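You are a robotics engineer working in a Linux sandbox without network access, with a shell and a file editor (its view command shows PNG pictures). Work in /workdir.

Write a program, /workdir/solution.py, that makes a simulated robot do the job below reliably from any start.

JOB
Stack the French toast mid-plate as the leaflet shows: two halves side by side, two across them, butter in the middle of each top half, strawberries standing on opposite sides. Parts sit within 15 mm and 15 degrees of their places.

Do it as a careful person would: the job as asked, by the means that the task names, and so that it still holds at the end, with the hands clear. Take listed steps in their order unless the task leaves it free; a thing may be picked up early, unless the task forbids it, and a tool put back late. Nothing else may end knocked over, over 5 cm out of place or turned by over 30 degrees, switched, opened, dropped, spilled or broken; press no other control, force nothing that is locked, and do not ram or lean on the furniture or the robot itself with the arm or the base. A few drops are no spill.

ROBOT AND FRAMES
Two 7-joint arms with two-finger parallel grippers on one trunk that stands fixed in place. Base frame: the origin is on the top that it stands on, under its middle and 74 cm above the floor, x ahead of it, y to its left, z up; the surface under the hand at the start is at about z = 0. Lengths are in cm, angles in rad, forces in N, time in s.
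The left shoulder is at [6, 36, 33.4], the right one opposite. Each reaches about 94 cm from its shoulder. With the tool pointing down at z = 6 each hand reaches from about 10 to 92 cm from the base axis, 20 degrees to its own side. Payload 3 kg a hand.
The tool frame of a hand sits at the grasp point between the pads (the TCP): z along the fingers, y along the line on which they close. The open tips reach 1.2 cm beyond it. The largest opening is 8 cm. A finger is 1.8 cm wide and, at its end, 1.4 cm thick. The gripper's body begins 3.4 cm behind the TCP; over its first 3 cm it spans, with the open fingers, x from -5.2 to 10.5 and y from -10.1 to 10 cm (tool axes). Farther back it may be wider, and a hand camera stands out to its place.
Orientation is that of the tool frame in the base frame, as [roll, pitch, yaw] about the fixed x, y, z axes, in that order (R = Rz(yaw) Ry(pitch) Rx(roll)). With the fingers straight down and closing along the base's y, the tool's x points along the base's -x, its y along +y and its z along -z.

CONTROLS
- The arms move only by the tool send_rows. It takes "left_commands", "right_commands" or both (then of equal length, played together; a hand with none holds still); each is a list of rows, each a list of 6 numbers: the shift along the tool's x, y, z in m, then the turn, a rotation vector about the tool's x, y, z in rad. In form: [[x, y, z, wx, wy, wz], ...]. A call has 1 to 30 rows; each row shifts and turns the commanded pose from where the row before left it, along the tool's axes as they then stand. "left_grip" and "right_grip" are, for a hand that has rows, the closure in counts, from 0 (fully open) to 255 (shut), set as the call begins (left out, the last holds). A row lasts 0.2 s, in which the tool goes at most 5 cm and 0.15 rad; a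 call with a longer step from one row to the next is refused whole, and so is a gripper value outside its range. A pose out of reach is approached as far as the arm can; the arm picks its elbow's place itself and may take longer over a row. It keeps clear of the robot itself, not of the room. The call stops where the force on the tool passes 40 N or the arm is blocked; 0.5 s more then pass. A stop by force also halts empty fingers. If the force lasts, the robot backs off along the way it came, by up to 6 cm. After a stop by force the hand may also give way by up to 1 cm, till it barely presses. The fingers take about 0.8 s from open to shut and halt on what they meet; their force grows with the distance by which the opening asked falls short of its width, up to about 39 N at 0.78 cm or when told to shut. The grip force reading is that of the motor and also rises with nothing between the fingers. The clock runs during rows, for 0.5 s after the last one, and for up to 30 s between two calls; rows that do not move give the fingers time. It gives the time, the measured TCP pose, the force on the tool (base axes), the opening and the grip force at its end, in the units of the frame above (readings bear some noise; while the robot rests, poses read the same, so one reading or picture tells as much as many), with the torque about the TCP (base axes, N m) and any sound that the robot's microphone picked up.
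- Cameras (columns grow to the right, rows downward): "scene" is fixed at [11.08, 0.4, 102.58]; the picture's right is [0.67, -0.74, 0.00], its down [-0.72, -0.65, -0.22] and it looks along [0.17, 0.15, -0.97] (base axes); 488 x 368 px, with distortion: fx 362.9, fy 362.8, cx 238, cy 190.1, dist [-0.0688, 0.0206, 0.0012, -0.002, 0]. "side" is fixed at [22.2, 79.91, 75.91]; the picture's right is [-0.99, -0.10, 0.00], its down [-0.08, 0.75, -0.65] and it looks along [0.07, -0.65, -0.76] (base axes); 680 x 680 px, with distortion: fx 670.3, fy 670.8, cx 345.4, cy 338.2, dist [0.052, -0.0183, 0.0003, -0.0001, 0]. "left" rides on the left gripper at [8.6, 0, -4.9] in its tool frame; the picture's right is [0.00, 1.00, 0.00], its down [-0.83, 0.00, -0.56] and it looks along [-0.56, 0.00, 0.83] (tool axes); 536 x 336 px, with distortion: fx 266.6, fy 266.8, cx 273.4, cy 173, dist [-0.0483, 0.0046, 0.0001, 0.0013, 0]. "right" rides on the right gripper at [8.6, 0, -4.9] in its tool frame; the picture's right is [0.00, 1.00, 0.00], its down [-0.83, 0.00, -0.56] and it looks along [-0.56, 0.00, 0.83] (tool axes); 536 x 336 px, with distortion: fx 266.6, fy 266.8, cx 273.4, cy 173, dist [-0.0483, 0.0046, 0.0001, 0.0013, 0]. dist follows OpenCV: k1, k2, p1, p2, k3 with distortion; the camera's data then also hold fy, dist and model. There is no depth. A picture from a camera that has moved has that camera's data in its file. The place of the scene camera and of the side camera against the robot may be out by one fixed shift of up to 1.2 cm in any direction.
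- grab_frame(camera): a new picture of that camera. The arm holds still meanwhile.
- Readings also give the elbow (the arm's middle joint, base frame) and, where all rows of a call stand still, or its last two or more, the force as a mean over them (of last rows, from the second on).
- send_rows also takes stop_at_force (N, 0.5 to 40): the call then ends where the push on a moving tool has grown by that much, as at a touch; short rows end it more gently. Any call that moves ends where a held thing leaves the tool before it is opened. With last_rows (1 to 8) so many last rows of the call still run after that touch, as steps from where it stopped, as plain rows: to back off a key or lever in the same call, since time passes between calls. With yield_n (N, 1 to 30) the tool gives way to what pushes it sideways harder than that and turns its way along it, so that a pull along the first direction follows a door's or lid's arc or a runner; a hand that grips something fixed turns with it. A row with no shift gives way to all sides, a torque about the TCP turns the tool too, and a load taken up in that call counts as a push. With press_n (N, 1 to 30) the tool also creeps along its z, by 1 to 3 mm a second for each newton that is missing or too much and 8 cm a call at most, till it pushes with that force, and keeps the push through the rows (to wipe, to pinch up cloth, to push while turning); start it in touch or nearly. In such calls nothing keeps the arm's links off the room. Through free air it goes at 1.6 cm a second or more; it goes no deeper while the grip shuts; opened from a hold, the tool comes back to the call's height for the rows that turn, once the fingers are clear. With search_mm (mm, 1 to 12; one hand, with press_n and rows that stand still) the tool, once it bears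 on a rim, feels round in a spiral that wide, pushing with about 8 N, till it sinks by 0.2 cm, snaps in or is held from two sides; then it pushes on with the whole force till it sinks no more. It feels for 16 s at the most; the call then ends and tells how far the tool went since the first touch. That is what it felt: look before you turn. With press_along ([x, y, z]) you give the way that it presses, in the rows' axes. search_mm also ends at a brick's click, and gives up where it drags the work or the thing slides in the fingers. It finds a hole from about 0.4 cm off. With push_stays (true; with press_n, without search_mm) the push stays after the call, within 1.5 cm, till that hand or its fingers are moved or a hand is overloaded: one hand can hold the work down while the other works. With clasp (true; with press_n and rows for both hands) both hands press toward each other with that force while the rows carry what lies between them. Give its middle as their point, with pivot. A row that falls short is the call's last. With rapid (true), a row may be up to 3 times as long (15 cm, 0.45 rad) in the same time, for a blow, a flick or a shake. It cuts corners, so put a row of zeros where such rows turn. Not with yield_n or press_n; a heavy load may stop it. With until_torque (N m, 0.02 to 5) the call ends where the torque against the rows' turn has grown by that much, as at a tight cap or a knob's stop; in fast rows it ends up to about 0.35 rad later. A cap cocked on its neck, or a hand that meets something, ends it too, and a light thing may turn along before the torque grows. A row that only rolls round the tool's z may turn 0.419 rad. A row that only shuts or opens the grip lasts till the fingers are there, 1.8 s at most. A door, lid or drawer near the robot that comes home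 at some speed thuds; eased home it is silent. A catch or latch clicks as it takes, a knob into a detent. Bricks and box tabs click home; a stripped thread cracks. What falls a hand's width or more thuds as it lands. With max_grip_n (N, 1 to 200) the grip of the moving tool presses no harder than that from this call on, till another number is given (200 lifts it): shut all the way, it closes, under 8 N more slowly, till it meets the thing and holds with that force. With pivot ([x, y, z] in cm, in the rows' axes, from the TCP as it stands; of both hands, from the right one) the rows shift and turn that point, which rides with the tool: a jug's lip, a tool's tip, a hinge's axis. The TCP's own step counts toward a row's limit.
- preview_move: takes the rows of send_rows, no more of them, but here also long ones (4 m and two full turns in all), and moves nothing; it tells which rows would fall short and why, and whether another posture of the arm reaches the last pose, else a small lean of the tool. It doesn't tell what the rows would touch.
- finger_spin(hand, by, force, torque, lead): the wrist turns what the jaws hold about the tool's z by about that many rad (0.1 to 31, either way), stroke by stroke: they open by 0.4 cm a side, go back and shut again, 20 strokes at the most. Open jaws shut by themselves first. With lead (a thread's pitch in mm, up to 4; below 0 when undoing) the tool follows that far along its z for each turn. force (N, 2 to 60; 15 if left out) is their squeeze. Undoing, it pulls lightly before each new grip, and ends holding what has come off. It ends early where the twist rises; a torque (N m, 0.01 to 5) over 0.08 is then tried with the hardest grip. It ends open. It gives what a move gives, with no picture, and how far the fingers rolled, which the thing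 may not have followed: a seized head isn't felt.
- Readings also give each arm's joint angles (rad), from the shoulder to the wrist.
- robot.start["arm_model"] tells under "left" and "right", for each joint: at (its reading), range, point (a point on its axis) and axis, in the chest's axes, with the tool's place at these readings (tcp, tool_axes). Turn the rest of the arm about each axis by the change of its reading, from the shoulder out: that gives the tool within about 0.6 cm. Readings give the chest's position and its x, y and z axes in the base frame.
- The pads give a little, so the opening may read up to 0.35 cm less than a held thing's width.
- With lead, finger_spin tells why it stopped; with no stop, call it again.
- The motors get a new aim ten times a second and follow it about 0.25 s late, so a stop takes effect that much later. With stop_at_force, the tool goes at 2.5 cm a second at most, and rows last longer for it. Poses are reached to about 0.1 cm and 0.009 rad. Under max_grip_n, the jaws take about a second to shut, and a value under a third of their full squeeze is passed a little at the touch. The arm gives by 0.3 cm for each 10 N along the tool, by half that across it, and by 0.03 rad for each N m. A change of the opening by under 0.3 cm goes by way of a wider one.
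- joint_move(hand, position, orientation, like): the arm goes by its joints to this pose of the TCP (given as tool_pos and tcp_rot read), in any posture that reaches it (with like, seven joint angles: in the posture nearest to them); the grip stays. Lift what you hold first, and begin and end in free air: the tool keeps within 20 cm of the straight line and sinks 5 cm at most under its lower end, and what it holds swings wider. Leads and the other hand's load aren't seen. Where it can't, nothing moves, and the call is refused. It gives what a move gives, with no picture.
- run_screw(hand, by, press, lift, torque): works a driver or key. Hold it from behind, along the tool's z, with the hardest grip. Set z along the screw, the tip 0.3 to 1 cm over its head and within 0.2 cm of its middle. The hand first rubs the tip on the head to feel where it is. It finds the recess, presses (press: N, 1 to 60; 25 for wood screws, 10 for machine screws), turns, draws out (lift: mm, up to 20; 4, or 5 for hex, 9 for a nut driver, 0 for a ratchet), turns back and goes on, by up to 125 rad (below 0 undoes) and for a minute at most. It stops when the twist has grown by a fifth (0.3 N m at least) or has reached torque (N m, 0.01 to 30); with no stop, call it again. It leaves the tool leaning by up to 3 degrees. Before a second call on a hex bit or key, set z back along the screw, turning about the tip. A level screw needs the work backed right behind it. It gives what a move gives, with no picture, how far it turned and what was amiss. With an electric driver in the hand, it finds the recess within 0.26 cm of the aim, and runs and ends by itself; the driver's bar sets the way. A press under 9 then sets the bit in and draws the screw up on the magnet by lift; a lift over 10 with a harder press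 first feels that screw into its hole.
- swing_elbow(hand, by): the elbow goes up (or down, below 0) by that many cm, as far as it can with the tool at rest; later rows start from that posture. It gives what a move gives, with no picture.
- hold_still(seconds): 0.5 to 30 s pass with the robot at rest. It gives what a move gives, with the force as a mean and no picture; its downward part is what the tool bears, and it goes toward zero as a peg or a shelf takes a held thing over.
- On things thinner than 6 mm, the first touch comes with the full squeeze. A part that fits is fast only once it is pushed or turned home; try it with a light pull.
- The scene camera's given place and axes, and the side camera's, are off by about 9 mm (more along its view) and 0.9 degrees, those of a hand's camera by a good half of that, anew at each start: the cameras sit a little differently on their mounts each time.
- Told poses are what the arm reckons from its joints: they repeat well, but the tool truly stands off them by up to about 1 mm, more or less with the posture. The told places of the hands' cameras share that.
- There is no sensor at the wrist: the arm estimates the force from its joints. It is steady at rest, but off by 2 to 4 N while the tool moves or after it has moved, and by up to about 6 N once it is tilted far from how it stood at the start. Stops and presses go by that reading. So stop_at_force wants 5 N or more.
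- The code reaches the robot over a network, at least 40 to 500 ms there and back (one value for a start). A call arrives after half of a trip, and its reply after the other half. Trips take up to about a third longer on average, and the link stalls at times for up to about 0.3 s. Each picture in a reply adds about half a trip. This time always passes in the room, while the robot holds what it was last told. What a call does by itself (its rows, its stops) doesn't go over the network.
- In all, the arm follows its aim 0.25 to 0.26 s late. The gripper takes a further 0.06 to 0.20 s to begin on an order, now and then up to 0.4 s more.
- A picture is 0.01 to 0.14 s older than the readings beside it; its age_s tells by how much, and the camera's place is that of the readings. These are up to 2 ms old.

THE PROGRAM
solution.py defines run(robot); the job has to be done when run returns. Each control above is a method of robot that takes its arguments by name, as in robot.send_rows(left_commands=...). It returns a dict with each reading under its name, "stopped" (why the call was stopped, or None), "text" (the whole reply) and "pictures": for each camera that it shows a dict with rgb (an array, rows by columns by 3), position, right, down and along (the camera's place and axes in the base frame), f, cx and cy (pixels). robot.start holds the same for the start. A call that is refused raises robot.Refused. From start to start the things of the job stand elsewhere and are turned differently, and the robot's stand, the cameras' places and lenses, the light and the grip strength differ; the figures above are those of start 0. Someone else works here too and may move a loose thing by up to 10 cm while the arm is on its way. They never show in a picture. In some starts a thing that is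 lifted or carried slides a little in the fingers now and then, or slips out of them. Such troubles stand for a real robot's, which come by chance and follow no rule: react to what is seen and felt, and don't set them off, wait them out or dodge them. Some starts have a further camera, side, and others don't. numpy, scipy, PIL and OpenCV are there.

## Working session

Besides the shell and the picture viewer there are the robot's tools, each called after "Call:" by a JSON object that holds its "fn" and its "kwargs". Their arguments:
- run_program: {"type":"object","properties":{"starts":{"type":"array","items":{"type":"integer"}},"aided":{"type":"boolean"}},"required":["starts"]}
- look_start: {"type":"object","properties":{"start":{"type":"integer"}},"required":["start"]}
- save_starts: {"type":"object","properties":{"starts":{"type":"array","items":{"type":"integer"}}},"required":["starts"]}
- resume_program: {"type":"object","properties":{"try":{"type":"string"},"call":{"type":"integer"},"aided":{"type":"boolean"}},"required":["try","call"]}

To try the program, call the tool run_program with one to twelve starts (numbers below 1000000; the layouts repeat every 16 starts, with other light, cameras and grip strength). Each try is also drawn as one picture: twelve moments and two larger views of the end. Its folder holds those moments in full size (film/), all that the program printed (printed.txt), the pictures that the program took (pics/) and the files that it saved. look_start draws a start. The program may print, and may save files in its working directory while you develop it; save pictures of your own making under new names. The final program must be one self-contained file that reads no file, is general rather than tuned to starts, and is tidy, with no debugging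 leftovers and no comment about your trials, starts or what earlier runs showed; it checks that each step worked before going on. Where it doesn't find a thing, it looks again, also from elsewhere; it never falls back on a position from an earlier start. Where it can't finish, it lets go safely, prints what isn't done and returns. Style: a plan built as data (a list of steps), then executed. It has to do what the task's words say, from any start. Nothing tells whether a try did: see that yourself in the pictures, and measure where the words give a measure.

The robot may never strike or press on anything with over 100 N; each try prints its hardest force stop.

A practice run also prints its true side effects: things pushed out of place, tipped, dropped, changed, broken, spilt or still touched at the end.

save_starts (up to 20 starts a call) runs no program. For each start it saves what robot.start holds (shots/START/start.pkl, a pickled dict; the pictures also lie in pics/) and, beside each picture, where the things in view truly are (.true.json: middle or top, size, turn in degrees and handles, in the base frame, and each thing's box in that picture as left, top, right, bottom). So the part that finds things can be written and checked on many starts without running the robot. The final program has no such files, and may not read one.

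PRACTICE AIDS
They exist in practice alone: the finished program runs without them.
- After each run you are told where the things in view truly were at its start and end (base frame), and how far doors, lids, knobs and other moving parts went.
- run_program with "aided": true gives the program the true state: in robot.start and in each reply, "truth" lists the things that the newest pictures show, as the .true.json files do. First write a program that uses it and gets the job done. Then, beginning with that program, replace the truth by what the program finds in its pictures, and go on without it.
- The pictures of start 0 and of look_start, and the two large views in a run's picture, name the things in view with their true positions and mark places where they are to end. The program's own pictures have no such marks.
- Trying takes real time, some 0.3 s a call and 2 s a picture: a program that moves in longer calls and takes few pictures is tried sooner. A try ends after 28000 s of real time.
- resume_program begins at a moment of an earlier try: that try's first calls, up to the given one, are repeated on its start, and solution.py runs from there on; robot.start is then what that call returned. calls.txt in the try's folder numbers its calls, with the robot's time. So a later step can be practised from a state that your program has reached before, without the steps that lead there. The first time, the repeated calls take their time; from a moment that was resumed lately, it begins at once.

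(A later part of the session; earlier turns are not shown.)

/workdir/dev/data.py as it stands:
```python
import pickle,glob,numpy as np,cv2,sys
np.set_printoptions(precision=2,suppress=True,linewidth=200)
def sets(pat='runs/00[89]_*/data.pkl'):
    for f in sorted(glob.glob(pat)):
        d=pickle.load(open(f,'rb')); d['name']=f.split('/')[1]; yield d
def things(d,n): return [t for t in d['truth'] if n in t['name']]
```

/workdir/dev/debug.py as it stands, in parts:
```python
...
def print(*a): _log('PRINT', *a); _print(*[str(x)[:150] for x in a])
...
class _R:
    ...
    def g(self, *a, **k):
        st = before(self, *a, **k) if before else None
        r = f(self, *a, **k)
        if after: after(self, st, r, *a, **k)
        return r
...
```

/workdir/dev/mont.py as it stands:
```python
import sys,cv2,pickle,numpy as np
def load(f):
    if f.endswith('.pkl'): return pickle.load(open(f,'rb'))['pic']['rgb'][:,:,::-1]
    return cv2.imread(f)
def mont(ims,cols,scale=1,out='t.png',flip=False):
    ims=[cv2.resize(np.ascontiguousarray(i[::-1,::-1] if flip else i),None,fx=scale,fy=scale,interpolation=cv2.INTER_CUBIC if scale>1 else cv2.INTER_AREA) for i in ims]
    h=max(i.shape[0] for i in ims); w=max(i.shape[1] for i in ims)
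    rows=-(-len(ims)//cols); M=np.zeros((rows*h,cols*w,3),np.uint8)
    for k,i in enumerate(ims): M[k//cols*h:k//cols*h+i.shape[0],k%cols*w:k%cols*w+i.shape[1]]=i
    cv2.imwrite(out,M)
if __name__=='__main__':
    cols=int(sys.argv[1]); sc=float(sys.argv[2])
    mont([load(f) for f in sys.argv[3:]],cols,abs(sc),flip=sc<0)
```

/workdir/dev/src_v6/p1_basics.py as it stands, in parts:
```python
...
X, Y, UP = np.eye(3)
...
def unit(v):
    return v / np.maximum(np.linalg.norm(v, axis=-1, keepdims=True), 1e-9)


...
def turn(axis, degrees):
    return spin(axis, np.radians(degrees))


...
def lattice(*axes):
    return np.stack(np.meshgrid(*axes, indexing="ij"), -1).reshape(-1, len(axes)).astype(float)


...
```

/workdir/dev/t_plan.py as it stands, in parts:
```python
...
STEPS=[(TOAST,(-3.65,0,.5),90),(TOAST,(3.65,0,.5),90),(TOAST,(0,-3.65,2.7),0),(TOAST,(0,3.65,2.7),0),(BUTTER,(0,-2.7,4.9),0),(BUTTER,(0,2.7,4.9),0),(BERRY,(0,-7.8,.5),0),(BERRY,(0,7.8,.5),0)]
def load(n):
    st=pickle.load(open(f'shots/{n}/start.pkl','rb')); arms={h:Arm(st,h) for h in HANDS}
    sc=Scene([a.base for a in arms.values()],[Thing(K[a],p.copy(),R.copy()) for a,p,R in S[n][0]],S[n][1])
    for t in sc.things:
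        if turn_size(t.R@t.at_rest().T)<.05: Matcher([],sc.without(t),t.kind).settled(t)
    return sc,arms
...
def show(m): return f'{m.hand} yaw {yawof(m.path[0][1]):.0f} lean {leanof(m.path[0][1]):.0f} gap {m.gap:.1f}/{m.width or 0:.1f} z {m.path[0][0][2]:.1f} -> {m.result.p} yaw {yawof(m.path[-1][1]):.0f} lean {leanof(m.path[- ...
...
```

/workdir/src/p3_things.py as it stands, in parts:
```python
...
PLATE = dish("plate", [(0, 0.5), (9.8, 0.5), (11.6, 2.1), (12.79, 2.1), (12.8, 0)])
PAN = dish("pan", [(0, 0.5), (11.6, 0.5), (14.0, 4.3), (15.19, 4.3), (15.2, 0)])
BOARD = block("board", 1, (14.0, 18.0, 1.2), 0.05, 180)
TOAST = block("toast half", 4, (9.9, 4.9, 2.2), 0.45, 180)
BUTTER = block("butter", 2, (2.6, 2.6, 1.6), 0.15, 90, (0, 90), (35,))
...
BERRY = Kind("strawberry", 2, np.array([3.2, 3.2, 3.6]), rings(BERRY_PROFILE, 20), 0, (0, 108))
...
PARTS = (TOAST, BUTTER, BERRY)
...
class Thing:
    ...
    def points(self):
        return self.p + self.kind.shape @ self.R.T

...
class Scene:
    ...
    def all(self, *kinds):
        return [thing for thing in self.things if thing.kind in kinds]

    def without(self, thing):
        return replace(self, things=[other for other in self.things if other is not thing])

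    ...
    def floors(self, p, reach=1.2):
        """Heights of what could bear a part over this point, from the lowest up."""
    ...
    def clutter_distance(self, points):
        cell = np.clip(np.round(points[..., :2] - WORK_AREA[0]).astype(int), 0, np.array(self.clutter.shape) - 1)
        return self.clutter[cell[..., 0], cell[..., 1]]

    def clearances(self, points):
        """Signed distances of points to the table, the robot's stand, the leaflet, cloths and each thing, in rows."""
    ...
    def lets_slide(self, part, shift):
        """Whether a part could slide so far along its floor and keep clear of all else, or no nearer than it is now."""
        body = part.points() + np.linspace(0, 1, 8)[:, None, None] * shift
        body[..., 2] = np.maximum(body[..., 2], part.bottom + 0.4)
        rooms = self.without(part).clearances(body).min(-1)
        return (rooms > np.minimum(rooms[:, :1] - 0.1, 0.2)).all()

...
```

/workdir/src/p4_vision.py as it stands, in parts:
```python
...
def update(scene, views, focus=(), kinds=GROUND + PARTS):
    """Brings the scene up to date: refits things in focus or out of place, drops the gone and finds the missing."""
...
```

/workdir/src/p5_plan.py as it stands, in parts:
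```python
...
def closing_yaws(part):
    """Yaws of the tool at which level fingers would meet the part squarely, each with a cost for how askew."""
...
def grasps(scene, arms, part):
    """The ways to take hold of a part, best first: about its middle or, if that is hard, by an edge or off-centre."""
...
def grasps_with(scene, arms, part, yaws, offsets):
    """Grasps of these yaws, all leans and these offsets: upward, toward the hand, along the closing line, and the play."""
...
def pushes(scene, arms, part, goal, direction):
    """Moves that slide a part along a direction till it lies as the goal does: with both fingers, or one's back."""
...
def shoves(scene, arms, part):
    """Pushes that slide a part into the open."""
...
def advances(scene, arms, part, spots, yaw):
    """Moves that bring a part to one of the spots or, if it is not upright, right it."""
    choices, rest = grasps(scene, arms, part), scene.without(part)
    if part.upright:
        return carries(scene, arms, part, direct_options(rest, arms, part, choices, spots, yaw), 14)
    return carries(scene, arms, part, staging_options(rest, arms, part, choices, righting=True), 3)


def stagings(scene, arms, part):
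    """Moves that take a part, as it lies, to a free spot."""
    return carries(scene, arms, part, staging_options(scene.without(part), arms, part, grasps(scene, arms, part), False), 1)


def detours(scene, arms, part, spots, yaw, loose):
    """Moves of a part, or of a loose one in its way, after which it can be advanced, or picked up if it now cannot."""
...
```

```bash
cd /workdir; cat src/p6_motion.py
```

```text
# ---------------------------------------------------------------- moving

SQUEEZE = 4.0  # N; well under what dents soft food


class Trouble(Exception):
    """A move did not go as planned."""


class Hands:
    """The robot's controls, in terms of tool poses (position, rotation matrix)."""

    def __init__(self, robot):
        self.robot = robot
        self.reading = robot.start
        self.arms = {hand: Arm(robot.start, hand) for hand in HANDS}
        self.aim = {hand: self.pose(hand) for hand in HANDS}
        self.cameras = {hand: Camera() for hand in HANDS}
        self.shut = set()  # the hands that were closed on a part

    def pose(self, hand):
        turned = Rotation.from_euler("xyz", self.reading[f"{hand}_tcp_rot"]).as_matrix()
        return np.array(self.reading[f"{hand}_tool_pos"]), turned

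    def joints(self, hand):
        return np.array(self.reading[f"{hand}_joint angles"])

    def gap(self, hand):
        return self.reading[f"{hand}_finger_gap"]

    def squeeze(self, hand):
        return self.reading[f"{hand}_grip_force"]

    def rows(self, hand, poses, step, angle):
        start = self.aim[hand]
        ps, Rs = densify([start, *poses], step, angle)
        before_p, before_R = np.vstack([start[0], ps[:-1]]), np.concatenate([start[1][None], Rs[:-1]])
        return np.hstack([apply(inverse(before_R), ps - before_p) / 100, to_vector(inverse(before_R) @ Rs)]).tolist()

    def reaches(self, hand, poses):
        """Whether the robot expects to get through these poses from where the hand is."""
        for step, angle in ((4, 0.25), (8, 0.5), (20, 1.0), (400, 4.0)):
            rows = self.rows(hand, poses, step, angle)
            if len(rows) <= 30:
                break
        try:
            answer = self.robot.preview_move(**{f"{hand}_commands": rows})["text"]
        except self.robot.Refused:
            return False
        if "no clear posture" in answer:
            raise Trouble(f"the {hand} hand cannot get there in any way")
        return "fall short" not in answer

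    def arrive(self, hand, goal):
        """Takes the measured pose as the start of the next move, so that errors do not add up."""
        way, stopped = np.linalg.norm(goal[0] - self.aim[hand][0]), self.reading["stopped"]
        if stopped and hand in self.shut:
            self.wait()
        p, R = self.aim[hand] = self.pose(hand)
        if stopped:
            raise Trouble(stopped)
        if np.linalg.norm(p - goal[0]) > 0.5 + 0.02 * way or turn_size(R.T @ goal[1]) > 0.05:
            raise Trouble(f"the {hand} hand fell short")

    def move(self, hand, poses, step=3.5, angle=0.13, **options):
        rows = self.rows(hand, poses, step, angle)
        if np.abs(rows).max() < 1e-5:
            return
        for first in range(0, len(rows), 30):
            self.reading = self.robot.send_rows(**{f"{hand}_commands": rows[first:first + 30]}, **options)
            if self.reading["stopped"]:
                break
        self.arrive(hand, poses[-1])

    def swing(self, hand, pose, posture):
        """Goes by the joints, to end in this posture; false if the robot finds no way."""
        try:
            self.reading = self.robot.joint_move(hand=hand, position=pose[0].tolist(), like=posture.tolist(),
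                                                 orientation=Rotation.from_matrix(pose[1]).as_euler("xyz").tolist())
        except self.robot.Refused:
            return False
        self.arrive(hand, pose)
        return True

    def grip(self, hand, gap):
        order = {f"{hand}_commands": [[0.0] * 6], f"{hand}_grip": int(round(255 * (1 - np.clip(gap / WIDEST, 0, 1))))}
        self.reading = self.robot.send_rows(**order, max_grip_n=SQUEEZE)
        if self.reading["stopped"]:
            self.wait()
            self.aim[hand] = self.pose(hand)

    def wait(self):
        """Gives the fingers time to come to rest."""
        self.reading = self.robot.hold_still(seconds=1.5)

    def pinch(self, hand, width):
        self.grip(hand, 0)
        self.shut.add(hand)
        if self.gap(hand) > width + 0.5:
            raise Trouble("the fingers met something wider than the part")
        if self.gap(hand) < width - 0.7:
            raise Trouble("the fingers closed on too little")

    def holding(self, hand):
        return hand in self.shut and self.gap(hand) > 1.0

    def let_go(self, hand):
        self.grip(hand, self.gap(hand) + LET_GO)
        self.shut.discard(hand)

    def lower(self, hand, pose, step, force):
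        """Comes gently to a pose, or as near as it can before it touches; gives the distance left."""
        with suppress(Trouble):
            self.move(hand, [pose], step=step, stop_at_force=force)
        return np.linalg.norm(self.aim[hand][0] - pose[0])

    def look(self, hand):
        picture = self.robot.grab_frame(camera=hand)["pictures"][hand]
        return View(picture, self.cameras[hand], self.pose(hand), self.gap(hand))
```

View /workdir/runs/027_start800012/film.png

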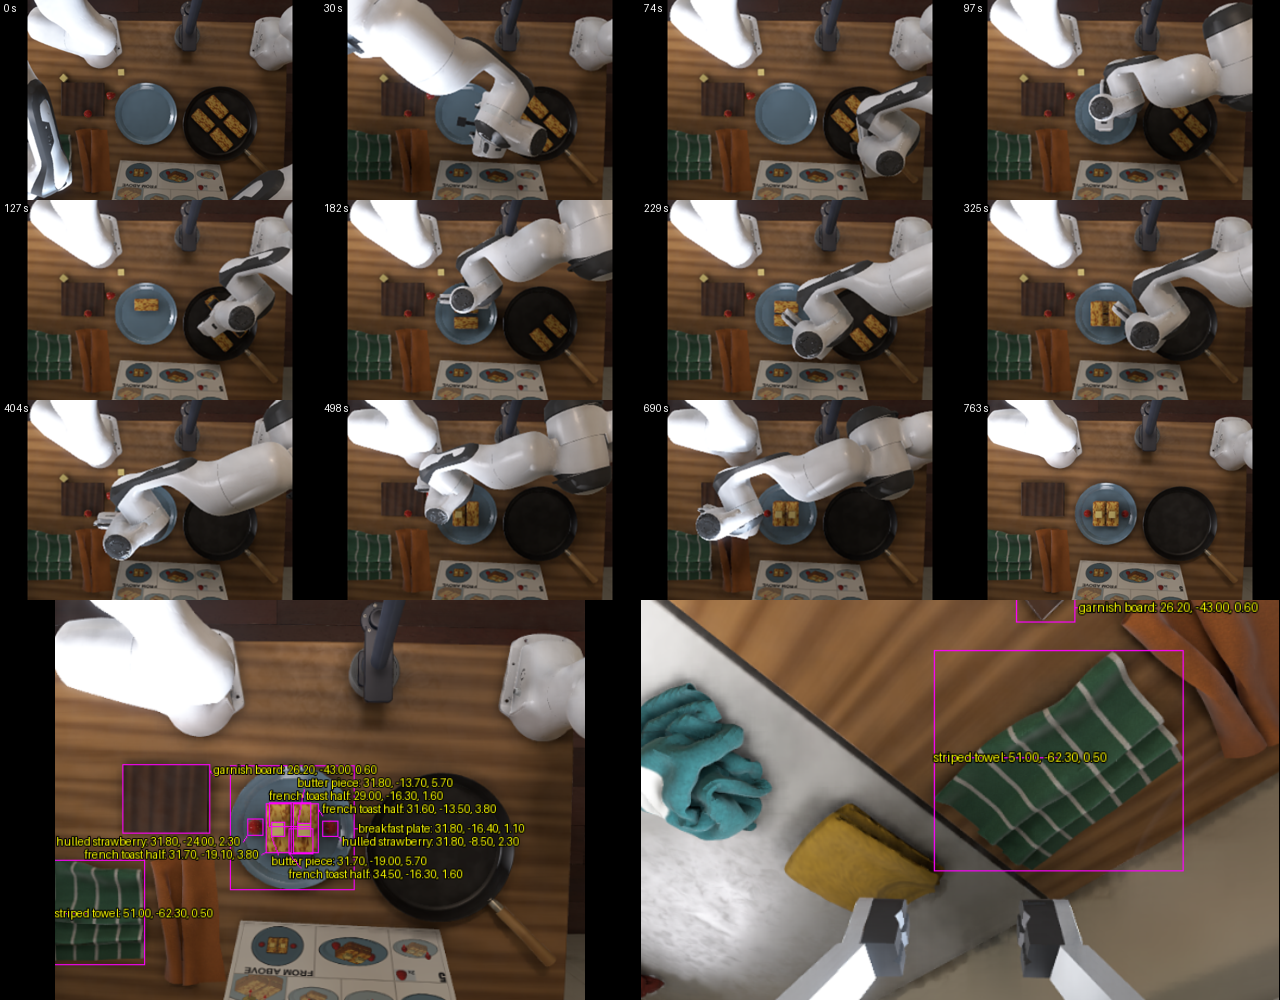

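```bash
cd /workdir; ls dev; cat dev/t_plan.py; cat dev/debug.py | head -100
```

```text
__pycache__
base.py
bt.pkl
bt_data.py
bt_eval.py
bt_plot.py
bt_px.pkl
bt_run.sh
bt_scatter.py
collect.py
data.py
debug.py
dig.py
geo.py
lg.sh
lib.py
mk_scenes.py
mont.py
scenes.pkl
show.py
src_v4
src_v5
src_v6
sub.py
t_berry.py
t_bias.py
t_col.py
t_col2.py
t_feat.py
t_fit.py
t_ik.py
t_mask.py
t_masks.py
t_mem.py
t_near.py
t_near2.py
t_one.py
t_opt.py
t_p2.py
t_p3.py
t_plan.py
t_rim.py
t_st2.py
t_st3.py
t_stand.py
t_v.py
x_grip.py
x_hard.py
x_sq.py
x_stand.py
z2.py
zoomobs.py
exec(open('dev/lib.py').read())
import time
S=pickle.load(open('dev/scenes.pkl','rb'))
K={k.name:k for k in GROUND+PARTS}
STEPS=[(TOAST,(-3.65,0,.5),90),(TOAST,(3.65,0,.5),90),(TOAST,(0,-3.65,2.7),0),(TOAST,(0,3.65,2.7),0),(BUTTER,(0,-2.7,4.9),0),(BUTTER,(0,2.7,4.9),0),(BERRY,(0,-7.8,.5),0),(BERRY,(0,7.8,.5),0)]
def load(n):
    st=pickle.load(open(f'shots/{n}/start.pkl','rb')); arms={h:Arm(st,h) for h in HANDS}
    sc=Scene([a.base for a in arms.values()],[Thing(K[a],p.copy(),R.copy()) for a,p,R in S[n][0]],S[n][1])
    for t in sc.things:
        if turn_size(t.R@t.at_rest().T)<.05: Matcher([],sc.without(t),t.kind).settled(t)
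    return sc,arms
def yawof(R): return (np.degrees(np.arctan2(R[1,1],R[0,1]))+90)%360-180
def leanof(R): return np.degrees(np.arcsin(R[2,0]))
def show(m): return f'{m.hand} yaw {yawof(m.path[0][1]):.0f} lean {leanof(m.path[0][1]):.0f} gap {m.gap:.1f}/{m.width or 0:.1f} z {m.path[0][0][2]:.1f} -> {m.result.p} yaw {yawof(m.path[-1][1]):.0f} lean {leanof(m.path[-1][1]):.0f} h {max(p[2] for p,R in m.path):.1f} n {len(m.path)}'
def sim(n):
    sc,arms=load(n); pl=sc.all(PLATE)[0]; done=[]
    for i,(kind,off,yaw) in enumerate(STEPS):
        spot=pl.p*[1,1,0]+off
        part=min((t for t in sc.all(kind) if t not in done),key=lambda t:min([g.cost for g in grasps(sc,arms,t)]+[NO_WAY])+2*(not t.upright)+.02*np.linalg.norm(t.p-spot))
        for k in range(5):
            t0=time.time(); m=next(chain(advances(sc,arms,part,spot[None],yaw),detours(sc,arms,part,spot[None],yaw,[t for t in sc.all(*PARTS) if t not in done])),None); dt=time.time()-t0
            if m is None: print(n,i,kind.name,part.p,round(part.tilt),'NONE',f'{dt:.1f}s'); return
            there=np.linalg.norm((m.result.p-spot)[:2])<.3; sc.working=arms[m.hand]
            if '-v' in sys.argv or not there or abs(leanof(m.path[0][1]))>25 or m.path[0][0][2]-m.part.bottom>2.2:
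                print(n,i,m.part.kind.name[:6],m.part.p,round(m.part.tilt),show(m),f'{dt:.1f}s',flush=True)
            vars(m.part).update(vars(m.result))
            if there: break
        else: print('LOOP'); return
        done.append(part)
        if i in(1,3):
            for t in done[-2:]:
                d=-unit((t.p-pl.p)*[1,1,0]); m=next(pushes(sc,arms,t,Thing(TOAST,t.p+.95*d,t.R),d),None)
                if m is None or '-v' in sys.argv or abs(leanof(m.path[0][1]))>10: print(n,i,'nudge',m and show(m))
                t.p+=.95*d
if __name__=='__main__':
    for n in [int(a) for a in sys.argv[1:] if a[0]!='-'] or range(16): sim(n)


# ======== development logging
import pickle as _pk, time as _tm, traceback as _tb
np.set_printoptions(precision=2, suppress=True, linewidth=220)
def _log(*a): open('log.txt', 'a').write(' '.join(map(str, a)).replace('np.float64','') + '\n')
_print = print
def print(*a): _log('PRINT', *a); _print(*[str(x)[:150] for x in a])
_D = dict(views=[], obs=[], truth=[], n=0, job=None)
_NM = {PLATE: 'plate', PAN: 'skillet', BOARD: 'board', TOAST: 'toast', BUTTER: 'butter', BERRY: 'straw'}
def _yl(R): return f'y{(np.degrees(np.arctan2(R[1,1],R[0,1]))+90)%360-180:.0f} l{np.degrees(np.arcsin(R[2,0])):.0f}'
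def _th(t):
    s = f'{t.kind.name[:6]} {t.p} yaw {t.yaw:.0f} tilt {t.tilt:.0f} d {t.doubt:.2f}'
    ts = [g for g in _D['truth'] if _NM[t.kind] in g['name']]
    if ts and t.kind is not PAN:
        g = min(ts, key=lambda g: np.linalg.norm(g['centre'] - t.p)); sy = t.kind.symmetry
        s += f"  ERR {t.p - g['centre']} dyaw {((t.yaw - g['yaw'] + sy / 2) % sy - sy / 2) if sy else 0:.0f} ttilt {g['tilt']:.0f}"
    return s
class _R:
    def __init__(s, r): s.r = r; s.start = r.start; s.Refused = r.Refused
    def __getattr__(s, name):
        def f(**k):
            _D['n'] += 1
            try: r = getattr(s.r, name)(**k)
            except s.Refused as e: _log('   #', _D['n'], name, 'REFUSED', e); raise
            if name == 'grab_frame':
                _D['pic'] = r['pictures'][k['camera']]; _D['truth'] = _D['truth'][-0:] if 'truth' not in r else [g for g in _D['truth'] if g.get('n', 0) > _D['n'] - 8 and not any(h['name'] == g['name'] and np.linalg.norm(np.subtract(h['centre'], g['centre'])) < 2.2 for h in r['truth'])] + [dict(g, n=_D['n']) for g in r['truth']]
            elif name == 'preview_move':
                if 'fall short' in r['text']: _log('   #', _D['n'], 'preview', r['text'][:200].replace('\n', ' '))
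            else:
                h = k.get('hand') or ('left' if 'left_commands' in k else 'right'); R = Rotation.from_euler('xyz', r[h + '_tcp_rot']).as_matrix()
                _log('   #', _D['n'], f"t{r['clock']:.0f}", name[:5], h[0], len(k.get(h + '_commands', [])), {a: b for a, b in k.items() if a.endswith('grip') or a.startswith('stop')} or '', np.array(r[h + '_tool_pos']), _yl(R), 'F', np.array(r[h + '_force']), 'gap', r[h + '_finger_gap'], 'sq', r[h + '_grip_force'], 'STOP ' + r['stopped'] if r['stopped'] else '', *[l for l in r['text'].split('\n') if 'sound' in l or 'heard' in l])
            return r
        return f
def _wrap(cls, name, before=None, after=None):
    f = getattr(cls, name)
    def g(self, *a, **k):
        st = before(self, *a, **k) if before else None
        r = f(self, *a, **k)
        if after: after(self, st, r, *a, **k)
        return r
    setattr(cls, name, g)
def _look(self, st, v, hand):
    v.n = len(_D['views']); _D['views'].append(dict(hand=hand, pic=_D['pic'], pose=self.pose(hand), gap=self.gap(hand), truth=list(_D['truth']), call=_D['n'])); _log('   view', v.n, hand, 'call', _D['n'])
_wrap(Hands, 'look', None, _look)
def _snap(sc): return [(t.kind.name, t.p.copy(), t.R.copy(), [v.n for v in t.views]) for t in sc.things]
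_update = update
def update(scene, views, focus=(), kinds=GROUND + PARTS):
    was = {t: (t.p.copy(), t.R.copy()) for t in scene.things}; t0 = _tm.process_time()
    _D['obs'].append(dict(things=_snap(scene), views=[v.n for v in views], focus=[i for i, t in enumerate(scene.things) if t in focus], kinds=[k.name for k in kinds]))
    _update(scene, views, focus, kinds); _D['obs'][-1]['after'] = _snap(scene)
    for t in scene.things:
        if t not in was or t in focus and t.kind in kinds or np.abs(was[t][0] - t.p).max() > 1e-6: _log('  obs', len(_D['obs']) - 1, 'NEW' if t not in was else 'fit' if t in focus else 'DENIED', _th(t), '' if t not in was else f'moved {np.linalg.norm(was[t][0] - t.p):.2f}')
    for t in was:
        if t not in scene.things: _log('  obs', len(_D['obs']) - 1, 'GONE', _th(t))
_sur = Job.surprise
def _den(self, thing, views):
    r = _sur(self, thing, views); M = Matcher(views, self.scene.without(thing), thing.kind)
    t = M.fit(thing, UNMOVED, (3, 2, 1), True, thing); m, _, u = M.evidence(t, True)
    _log('  SURPRISE' if r > ODD else '   # surprise', _tb.extract_stack()[-2].name, f'{r:.2f}', [v.n for v in views], 'seen', len(m), 'unseen', u, 'bad', (np.abs(m) > 2.5).sum(), 'shift', t.p - thing.p, _th(thing))
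    return r
Job.surprise = _den
for _n in ('carry', 'push'):
    _wrap(Job, _n, lambda s, m, n=_n: _log(' ', n.upper(), m.hand, m.part.kind.name, m.part.p, _yl(m.path[0][1]), f'gap {m.gap:.1f}/{m.width or 0:.2f}', '->', m.result.p, _yl(m.path[-1][1]), 'tcp', m.path[0][0], m.path[-1][0]))
_next = next_step
def next_step(job):
    _D['job'] = job; s = _next(job); _log('STEP', s and s.title, job.tries[s], f'cpu {_tm.process_time():.0f} wall {_tm.time() - _D["t0"]:.0f}'); return s
_init = Trouble.__init__
def _ti(self, *a): _init(self, *a); _log('  TROUBLE', *a)
Trouble.__init__ = _ti
_run = run
def run(robot):
    _D['t0'] = _tm.time()
    try: _run(_R(robot))
    except BaseException: _log(_tb.format_exc()); raise
    finally:
        j = _D['job']
        for t in j.scene.things: _log('END', _th(t))
        _log('END cpu', round(_tm.process_time()), 'wall', round(_tm.time() - _D['t0']), 'calls', _D['n'], 'pics', len(_D['views']))
        _pk.dump(dict(views=_D['views'], obs=_D['obs'], cams={h: (c.mount, c.tint) for h, c in j.hands.cameras.items()}, clutter=j.scene.clutter), open('run.pkl', 'wb'))
```

```bash
cd /workdir; cat dev/lib.py | head -30; cat > dev/t_rand.py <<'E'
import sys
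src=open('dev/t_plan.py').read().split("if __name__")[0]
exec(src)
if 'list' in sys.argv:
    for n in range(16):
        sc,arms=load(n); b=sc.all(BOARD)[0] if sc.all(BOARD) else None
        print(n,'plate',sc.all(PLATE)[0].p[:2].round(0),'pan',sc.all(PAN)[0].p[:2].round(0),'board',b and b.p[:2].round(0),' '.join(f'{t.kind.name[:2]}{t.p[:2].round(0)}t{t.tilt:.0f}' for t in sc.all(BUTTER,BERRY)),' '.join(f'TO{t.p.round(0)}' for t in sc.all(TOAST) if np.linalg.norm(t.p-sc.all(PAN)[0].p)>15.5))
E
python3 dev/t_rand.py list
```

```text
import sys; sys.path.insert(0,'/workdir/dev')
from data import *
from mont import mont
exec(''.join(open(f).read() for f in sorted(glob.glob('/workdir/src/p[1-5]_*.py'))))
def mk(v,cam=None):
    w=View(v['pic'],cam or Camera(),v['pose'],v['gap']); w.rgb=np.clip(np.exp(w.log)-6,0,255).astype(np.uint8); return w
def tint(d,hand):
    pl=np.array(things(d,'plate')[0]['centre']); o=[]
    for v in d['views']:
        if v['hand']==hand and v['tag']=='cal':
            w=mk(v); u=w.project(pl+lattice(np.arange(-7,8.),np.arange(-7,8.),[-.6]))[0]
            o.append([np.median(w.sample(c,u,0)) for c in w.chroma()])
    return np.mean(o,0)-PLATE_TINT
COL={PLATE:(255,120,0),PAN:(0,255,0),BOARD:(255,0,255),TOAST:(0,255,255),BUTTER:(255,255,255),BERRY:(255,255,0)}
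def draw(w,kinds=COL,fits=()):
    im=np.ascontiguousarray(w.rgb[:,:,::-1]); im[cv2.morphologyEx(w.blocked,cv2.MORPH_GRADIENT,disc(1))>0]=(90,90,90)
    for k in kinds: im[np.abs(w.edges(k)-.5)<.3]=COL[k]
    for t in fits:
        for u in w.project(w.outline(t)[0])[0]: cv2.circle(im,(int(round(u[0])),int(round(u[1]))),1 if t.kind in GROUND else 0,(0,0,255) if t.kind is not BERRY else (0,255,0),-1)
    return im
NAME={PLATE:'plate',PAN:'skillet',BOARD:'board',TOAST:'toast',BUTTER:'butter',BERRY:'straw'}
BASES=[np.array([6,36.]),np.array([6,-36.])]
def err(d,t):
    ts=things(d,NAME[t.kind])
    if not ts: return None
    g=min(ts,key=lambda g:np.linalg.norm(g['centre']-t.p)); e=t.p-g['centre']
    if t.kind is PAN: e=e+8.45*np.array([-np.cos(np.radians(g['yaw'])),-np.sin(np.radians(g['yaw'])),0]); e[2]=0
    tl=t.tilt if t.kind is BERRY else min(t.tilt,180-t.tilt); gt=g['tilt'] if t.kind is BERRY else min(g['tilt'],180-g['tilt'])
    sy=t.kind.symmetry; ey=((t.yaw-g['yaw']+sy/2)%sy-sy/2)*(1) if sy and gt<5 else 0
    return e,tl,gt,ey
0 plate [29. 13.] pan [35. 44.] board [ 26. -13.] bu[ 30. -25.]t0 bu[16. -9.]t0 st[28. -8.]t0 st[ 20. -25.]t108 
1 plate [30.  4.] pan [35. 34.] board [ 26. -23.] bu[ 15. -21.]t0 bu[ 23. -13.]t41 st[ 32. -20.]t0 st[ 35. -30.]t0 
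2 plate [33. 14.] pan [35. 44.] board [ 26. -16.] bu[15. 10.]t0 bu[14. -9.]t0 st[ 20. -17.]t0 st[ 19. -25.]t0 
3 plate [30. 11.] pan [35. 44.] board [ 26. -13.] bu[18. -9.]t33 bu[13. -2.]t0 st[ 24. -25.]t108 st[ 15. -15.]t0 
4 plate [27.  5.] pan [35. 34.] board [ 26. -23.] bu[ 30. -12.]t0 bu[ 35. -25.]t0 st[ 14. -22.]t0 st[ 16. -19.]t108 
5 plate [31. 16.] pan [35. 44.] board [ 26. -18.] bu[13.  3.]t0 bu[ 27. -19.]t0 st[ 35. -27.]t0 st[ 14. -18.]t0 
6 plate [32. -2.] pan [35. 29.] board [ 26. -28.] bu[ 28. -17.]t0 bu[ 32. -40.]t90 st[ 35. -31.]t0 st[ 36. -20.]t0 
7 plate [31.  5.] pan [35. 34.] board [ 23. -23.] bu[ 35. -15.]t0 bu[ 24. -15.]t0 st[ 16. -12.]t0 st[ 23. -36.]t108 
8 plate [32. 14.] pan [35. 44.] board [ 26. -13.] bu[ 16. -22.]t0 bu[ 33. -14.]t0 st[17.  0.]t108 st[15. 10.]t0 
9 plate [32.  0.] pan [35. 29.] board [ 27. -28.] bu[ 32. -26.]t0 bu[ 17. -33.]t90 st[ 22. -28.]t0 st[13. -7.]t0 
10 plate [31. 13.] pan [35. 44.] board [ 26. -13.] bu[28. -6.]t0 bu[ 14. -15.]t0 st[14. -8.]t0 st[ 15. -21.]t0 
11 plate [33.  3.] pan [35. 34.] board [ 25. -25.] bu[ 13. -14.]t0 bu[ 22. -24.]t0 st[ 31. -20.]t0 st[ 13. -21.]t0 
12 plate [ 32. -16.] pan [35. 14.] board [ 26. -43.] bu[ 15. -27.]t0 bu[ 17. -51.]t0 st[ 32. -40.]t0 st[ 24. -31.]t108 
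13 plate [ 31. -16.] pan [35. 14.] board [ 26. -43.] bu[ 18. -49.]t30 bu[ 16. -54.]t0 st[ 32. -35.]t0 st[ 23. -56.]t108 TO[19.  7.  1.]
14 plate [30. 16.] pan [35. 44.] board [ 25. -14.] bu[36. -8.]t0 bu[ 23. -22.]t0 st[ 28. -14.]t0 st[ 14. -17.]t0 
15 plate [33. 13.] pan [35. 44.] board [ 26. -12.] bu[ 33. -16.]t0 bu[ 22. -23.]t37 st[20. -5.]t0 st[ 14. -23.]t0 
```

```bash
cd /workdir; cat > dev/t_rand.py <<'E'
import sys
src=open('dev/t_plan.py').read().split("if __name__")[0]
exec(src)
_load=load
def drop(sc,t,rng,box,tilt):
    rest=sc.without(t)
    for _ in range(3000):
        p=np.array([rng.uniform(*box[0]),rng.uniform(*box[1]),0]); R=turn(UP,rng.uniform(0,360))@turn(X,tilt)
        c=Thing(t.kind,p,R); fl=[max(rest.floors(q,reach=0)) for q in c.points()]
        if np.ptp(fl)>.02 or fl[0]>1.3: continue
        c.p[2]=fl[0]-c.bottom
        body=c.points(); body[:,2]=np.maximum(body[:,2],fl[0]+.3)
        rows=rest.clearances(body).min(-1)
        if rows[1]<0.3 or rows[4:].min()<.25 or rest.clutter_distance(c.points()).min()<.5: continue
        if any(np.linalg.norm((c.p-d.p)[:2])<d.kind.size[0]/2+t.kind.size[1]/2 for d in sc.all(PLATE,PAN)): continue
        t.p,t.R=c.p,c.R; return
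def load(seed):
    rng=np.random.default_rng(seed); sc,arms=_load(seed%16); b=sc.all(BOARD)[0]; pan=sc.all(PAN)[0]
    for t in sc.all(BUTTER,BERRY):
        if t.kind is BUTTER and 15<t.tilt<60: continue
        tilt=(108 if rng.random()<.3 else 0) if t.kind is BERRY else (90 if rng.random()<.15 else 0)
        drop(sc,t,rng,((12.5,37),b.p[1]+np.array([-15,25])),tilt)
    if rng.random()<.25: drop(sc,sc.all(TOAST)[rng.integers(4)],rng,((13,30),pan.p[1]+np.array([-25,22])),0)
    return sc,arms
def sim2(n):
    sc,arms=load(n); pl=sc.all(PLATE)[0]; done=[]; extra=0; t0=time.time()
    for i,(kind,off,yaw) in enumerate(STEPS):
        spot=pl.p*[1,1,0]+off; miss=Counter(); ok=False
        for k in range(8):
            part=min((t for t in sc.all(kind) if t not in done),key=lambda t:min([g.cost for g in grasps(sc,arms,t)]+[8])+2*(not t.upright)+.02*np.linalg.norm(t.p-spot)+1.5*miss[t])
            miss[part]+=1
            m=next(chain(advances(sc,arms,part,spot[None],yaw),detours(sc,arms,part,spot[None],yaw,[t for t in sc.all(*PARTS) if t not in done])),None)
            if m is None:
                if k>=3 or sum(t not in done for t in sc.all(kind))==1: break
                continue
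            ok=np.linalg.norm((m.result.p-spot)[:2])<.3; sc.working=arms[m.hand]
            if '-v' in sys.argv: print(n,i,m.part.kind.name[:6],m.part.p,round(m.part.tilt),show(m),flush=True)
            vars(m.part).update(vars(m.result)); extra+=not ok
            if ok: break
        if not ok:
            print(n,'FAIL step',i,kind.name,part.p.round(1),'tilt',round(part.tilt),'yaw',round(part.yaw),'board',sc.all(BOARD)[0].p.round(0),'plate',pl.p.round(0),'k',k,flush=True); return
        done.append(part)
        if i in(1,3):
            for t in done[-2:]:
                d=-unit((t.p-pl.p)*[1,1,0]); m=next(pushes(sc,arms,t,Thing(TOAST,t.p+.95*d,t.R),d),None)
                if m is None: print(n,'FAIL nudge',i,flush=True)
                t.p+=.95*d
    print(n,'ok extra',extra,f'{time.time()-t0:.0f}s',flush=True)
if __name__=='__main__':
    a=[x for x in sys.argv[1:] if x[0]!='-']
    for n in (range(*map(int,a[0].split(':'))) if ':' in a[0] else map(int,a)): sim2(n)
E
export OMP_NUM_THREADS=1 OPENBLAS_NUM_THREADS=1
(timeout 560 python3 dev/t_rand.py 1000:1100 > /tmp/r1.txt 2>&1 &) ; timeout 560 python3 dev/t_rand.py 2000:2100 > /tmp/r2.txt 2>&1; sleep 2; cat /tmp/r1.txt /tmp/r2.txt | grep -c ok; cat /tmp/r1.txt /tmp/r2.txt | grep -v ' ok '; cat /tmp/r1.txt /tmp/r2.txt | grep ' ok ' | awk '{print $4}' | sort | uniq -c
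```

```text
52
2005 FAIL step 3 toast half [14.8 48.8  1.1] tilt 0 yaw -26 board [ 26. -18.   1.] plate [31. 16.  1.] k 0
2007 FAIL step 3 toast half [13.7 23.5  1.1] tilt 0 yaw 52 board [ 23. -23.   1.] plate [31.  5.  1.] k 0
     14 0
     15 1
     12 2
      5 3
      6 4
```

```bash
cd /workdir; cat > dev/t_r2.py <<'E'
import sys
exec(open('dev/t_rand.py').read().split("if __name__")[0].replace('''split("''','''split("if __name__")[0]''')) if 0 else None
s=open('dev/t_rand.py').read(); exec(s[:s.rindex("if __name__")])
# map of reachable toast poses on the table near the left base
for lay in (5,7):
    sc,arms=_load(lay); t=sc.all(TOAST)[0]; pan=sc.all(PAN)[0]
    print('layout',lay,'pan',pan.p)
    for y in range(14,64,5):
        row=''
        for x in (14,17,20):
            for yaw in (0,45,90,135):
                t.p=np.array([x,y,1.1]); t.R=turn(UP,yaw); rest=sc.without(t)
                body=t.points(); body[:,2]=np.maximum(body[:,2],.3); rows=rest.clearances(body).min(-1)
                if rows[1]<0 or rows[4:].min()<.2 or any(np.linalg.norm((t.p-d.p)[:2])<d.kind.size[0]/2+2 for d in sc.all(PLATE,PAN)): row+='   . '; continue
                g=grasps(sc,arms,t)
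                row+=f'{g[0].cost:4.1f}{g[0].hand[0]}' if g else ('  sh ' if any(shoves(sc,arms,t)) else '  XX ')
            row+=' | '
        print(y,row,flush=True)
E
timeout 560 python3 dev/t_r2.py
```

```text
layout 5 pan [35.31 43.9   2.15]
14    .    .  1.4l   .  |    .    .    .    .  |    .    .    .    .  | 
19    .  2.5l 1.6l   .  |    .    .    .    .  |    .    .    .    .  | 
24  3.5r  sh    .    .  |    .   sh    .    .  |    .    .    .    .  | 
29    .    .    .    .  |    .   XX    .    .  |    .   XX    .    .  | 
34    .    .    .    .  |    .    .    .    .  |    .    .    .    .  | 
39    .    .    .    .  |    .    .    .    .  |    .    .    .    .  | 
44    .    .    .    .  |    .    .    .    .  |    .    .    .    .  | 
49  6.0l   .    .   XX  |    .    .   XX    .  |    .    .    .    .  | 
54  2.3l 3.1l 0.9l 1.3l |  1.7l 2.9l 1.2l 1.3l |    .   sh    .    .  | 
59  0.9l 0.7l 0.6l 0.8l |  0.9l 1.4l 0.6l 0.8l |  1.1l 1.0l 0.5l 0.7l | 
layout 7 pan [35.22 33.95  2.15]
14  1.0r 1.0r 0.7l 0.7l |    .   sh    .    .  |    .    .    .    .  | 
19  1.4l 2.4l 1.0l 1.5r |  1.4r 1.8l 1.0l 1.5r |  1.1r 1.1r   .    .  | 
24   XX   XX    .    .  |  2.3r  XX  1.8l 2.3r |    .    .    .    .  | 
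29    .    .    .    .  |    .    .    .    .  |    .    .    .    .  | 
34    .    .    .    .  |    .    .    .    .  |    .    .    .    .  | 
39    .    .    .    .  |    .    .    .    .  |    .    .    .    .  | 
44    .    .    .    .  |    .    .    .   XX  |    .   XX    .    .  | 
49  3.3l   .    .   sh  |  3.2l 3.3l 1.2l  sh  |  2.5l 2.9l 1.0l  XX  | 
54  1.4l 1.0l 1.0l 1.5l |  1.1l 0.8l 0.8l 1.4l |  1.4l 0.8l 0.8l 1.2l | 
59  1.0l 0.7l 0.6l 1.1l |  0.8l 0.7l 0.6l 0.9l |  0.7l 0.5l 0.5l 0.7l | 
```

```bash
cd /workdir; cat > dev/t_r3.py <<'E'
import sys
s=open('dev/t_rand.py').read(); exec(s[:s.rindex("if __name__")])
a,b=map(int,sys.argv[1].split(':'))
for n in range(a,b):
    rng=np.random.default_rng(n); sc,arms=_load(n%16); pan=sc.all(PAN)[0]; t=sc.all(TOAST)[0]
    drop(sc,t,rng,((13,26),pan.p[1]+np.array([-22,18])),0)
    g=grasps(sc,arms,t)
    if g and any(stagings(sc,arms,t)): print(n,'ok',flush=True); continue
    res=[]
    for sh in ([2.4,-2.4],[3.2,-3.2],[4,-4]):
        g2=grasps_with(sc,arms,t,closing_yaws(t),lattice([0,.4,.8],sh,[0],[1.7,1.0])); res.append(min([round(x.cost,1) for x in g2]+[99]))
    g2=grasps_with(sc,arms,t,closing_yaws(t),lattice([0,.4,.8],[0,-1.6,1.6],[-1,1,-.5,.5],[1.0])); res.append(min([round(x.cost,1) for x in g2]+[99]))
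    sl=[sc.lets_slide(t,3*d) for d in (t.R[:,0],-t.R[:,0],t.R[:,1],-t.R[:,1])]
    freed=False
    for m in shoves(sc,arms,t):
        after=replace(sc,things=[m.result if x is t else x for x in sc.things])
        if any(stagings(after,arms,m.result)): freed=True; break
    print(n,'STUCK' if not freed else 'shove',t.p[:2].round(1),round(t.yaw),'pan',pan.p[1].round(),'grasps',len(g),[float(x) for x in res],[int(x) for x in sl],flush=True)
E
export OMP_NUM_THREADS=1 OPENBLAS_NUM_THREADS=1
(timeout 500 python3 dev/t_r3.py 0:80 > /tmp/r1.txt 2>&1 &) ; timeout 500 python3 dev/t_r3.py 80:160 > /tmp/r2.txt 2>&1; sleep 20; cat /tmp/r1.txt /tmp/r2.txt | grep -c ok; cat /tmp/r1.txt /tmp/r2.txt | grep -v ' ok'
```

```text
111
3 STUCK [19.2 28.3] -96 pan 44.0 grasps 0 [4.3, 3.3, 3.3, 4.7] [0, 0, 0, 0]
4 STUCK [20.1 47.8] 172 pan 34.0 grasps 18 [4.8, 6.0, 99.0, 2.9] [1, 0, 0, 1]
9 shove [23.2 46.3] -5 pan 29.0 grasps 20 [3.6, 4.4, 4.8, 3.2] [0, 1, 1, 0]
16 STUCK [15.  49.4] -15 pan 44.0 grasps 0 [99.0, 99.0, 99.0, 99.0] [0, 1, 1, 0]
21 STUCK [15.6 28.7] -129 pan 44.0 grasps 0 [99.0, 99.0, 99.0, 99.0] [0, 0, 1, 0]
24 STUCK [17.9 28.6] -129 pan 44.0 grasps 0 [99.0, 99.0, 99.0, 99.0] [1, 0, 1, 0]
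31 STUCK [22.2 30.2] 153 pan 44.0 grasps 0 [99.0, 99.0, 99.0, 99.0] [0, 0, 1, 0]
38 STUCK [21.2 44.1] 14 pan 29.0 grasps 4 [99.0, 99.0, 99.0, 3.6] [1, 0, 1, 0]
40 STUCK [13.8 49.2] -28 pan 44.0 grasps 0 [99.0, 99.0, 99.0, 99.0] [0, 1, 1, 0]
43 STUCK [18.9 50.2] -39 pan 34.0 grasps 0 [99.0, 5.2, 4.5, 3.9] [0, 1, 1, 1]
45 STUCK [14.6 19.8] 16 pan 14.0 grasps 0 [99.0, 99.0, 99.0, 99.0] [0, 1, 1, 0]
46 shove [21.1 59.1] 31 pan 44.0 grasps 109 [2.1, 2.4, 2.7, 1.4] [1, 1, 1, 0]
48 STUCK [15.7 26. ] 31 pan 44.0 grasps 0 [99.0, 99.0, 99.0, 99.0] [1, 1, 0, 0]
55 STUCK [22.2 49.8] 24 pan 34.0 grasps 5 [4.6, 4.3, 4.7, 3.5] [1, 1, 1, 0]
56 STUCK [16.4 22.8] -146 pan 44.0 grasps 0 [99.0, 99.0, 99.0, 99.0] [1, 1, 0, 1]
59 STUCK [20.6 45. ] 42 pan 34.0 grasps 0 [99.0, 99.0, 99.0, 99.0] [1, 0, 1, 0]
60 shove [14.  -5.4] 69 pan 14.0 grasps 0 [99.0, 3.2, 3.3, 3.7] [1, 1, 1, 1]
61 shove [17.9 22.6] -118 pan 14.0 grasps 0 [99.0, 99.0, 4.5, 99.0] [1, 1, 0, 1]
64 shove [17.1 56.1] 30 pan 44.0 grasps 87 [2.7, 3.3, 3.6, 1.9] [1, 1, 1, 0]
65 STUCK [16. 50.] -146 pan 34.0 grasps 12 [4.2, 4.1, 4.1, 2.8] [0, 1, 1, 1]
68 STUCK [19.3 45.7] -118 pan 34.0 grasps 3 [4.6, 4.6, 4.5, 4.3] [0, 1, 0, 0]
71 STUCK [19.8 20. ] -147 pan 34.0 grasps 428 [1.8, 2.1, 2.6, 1.4] [1, 0, 1, 1]
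74 STUCK [13.1 51.8] -11 pan 44.0 grasps 0 [99.0, 6.6, 6.4, 99.0] [1, 1, 1, 1]
77 shove [15.4 21.9] 27 pan 14.0 grasps 0 [99.0, 99.0, 99.0, 99.0] [1, 1, 1, 0]
79 STUCK [13.5 25.3] 45 pan 44.0 grasps 0 [99.0, 99.0, 99.0, 99.0] [1, 1, 0, 1]
82 shove [14.9 53.8] 14 pan 44.0 grasps 34 [3.3, 3.2, 3.7, 2.1] [1, 1, 1, 1]
83 shove [17.1 23.7] -134 pan 44.0 grasps 0 [99.0, 99.0, 99.0, 99.0] [1, 1, 1, 1]
84 STUCK [18.4 24. ] 128 pan 34.0 grasps 0 [99.0, 99.0, 99.0, 99.0] [0, 0, 1, 0]
87 shove [16.9 49. ] 1 pan 34.0 grasps 28 [3.7, 3.5, 3.7, 3.1] [1, 1, 1, 0]
88 STUCK [15.7 49.7] -112 pan 44.0 grasps 4 [4.6, 4.3, 4.3, 4.6] [0, 1, 0, 1]
104 shove [20.  56.1] 40 pan 44.0 grasps 0 [3.5, 4.4, 5.3, 99.0] [1, 1, 1, 0]
106 shove [19.  60.4] 50 pan 44.0 grasps 148 [1.6, 1.8, 2.0, 1.3] [1, 1, 1, 1]
110 STUCK [13.9 49.9] 35 pan 44.0 grasps 6 [4.1, 99.0, 99.0, 4.0] [1, 0, 1, 0]
111 STUCK [15.7 25.1] 64 pan 44.0 grasps 0 [3.7, 3.2, 3.2, 5.0] [1, 1, 0, 1]
115 STUCK [18.6 28. ] 65 pan 44.0 grasps 0 [99.0, 99.0, 99.0, 99.0] [0, 1, 0, 1]
116 STUCK [15.2 46.8] -15 pan 34.0 grasps 0 [99.0, 99.0, 99.0, 99.0] [1, 0, 1, 0]
128 STUCK [18.3 25. ] -149 pan 44.0 grasps 0 [99.0, 99.0, 99.0, 99.0] [1, 1, 0, 1]
130 STUCK [17.9 28.6] 51 pan 44.0 grasps 0 [99.0, 99.0, 99.0, 99.0] [0, 1, 0, 1]
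132 STUCK [20.  49.3] -11 pan 34.0 grasps 30 [3.7, 4.5, 6.2, 2.2] [0, 1, 1, 0]
133 STUCK [14.4 48. ] -35 pan 44.0 grasps 0 [99.0, 99.0, 99.0, 99.0] [0, 1, 0, 0]
136 shove [14.7 24.4] 42 pan 44.0 grasps 0 [99.0, 99.0, 99.0, 99.0] [1, 1, 0, 1]
145 STUCK [20.8 23. ] -47 pan 34.0 grasps 0 [99.0, 99.0, 99.0, 99.0] [1, 1, 0, 1]
146 shove [17.4 58.1] 57 pan 44.0 grasps 90 [1.9, 2.2, 2.2, 1.8] [1, 1, 1, 1]
147 STUCK [14.3 49.8] 144 pan 44.0 grasps 0 [99.0, 99.0, 99.0, 99.0] [1, 0, 1, 1]
151 STUCK [13.1 48.1] 156 pan 34.0 grasps 0 [99.0, 99.0, 99.0, 99.0] [1, 1, 0, 1]
152 STUCK [21.5 57.5] -125 pan 44.0 grasps 0 [2.5, 2.3, 2.4, 99.0] [1, 1, 0, 1]
153 STUCK [14.  20.6] -151 pan 29.0 grasps 0 [99.0, 99.0, 99.0, 99.0] [1, 0, 1, 1]
154 shove [15.6 58.1] 28 pan 44.0 grasps 104 [2.2, 2.4, 2.6, 1.8] [1, 1, 1, 1]
155 STUCK [17.  45.2] 130 pan 34.0 grasps 0 [99.0, 99.0, 99.0, 99.0] [1, 0, 0, 0]
```

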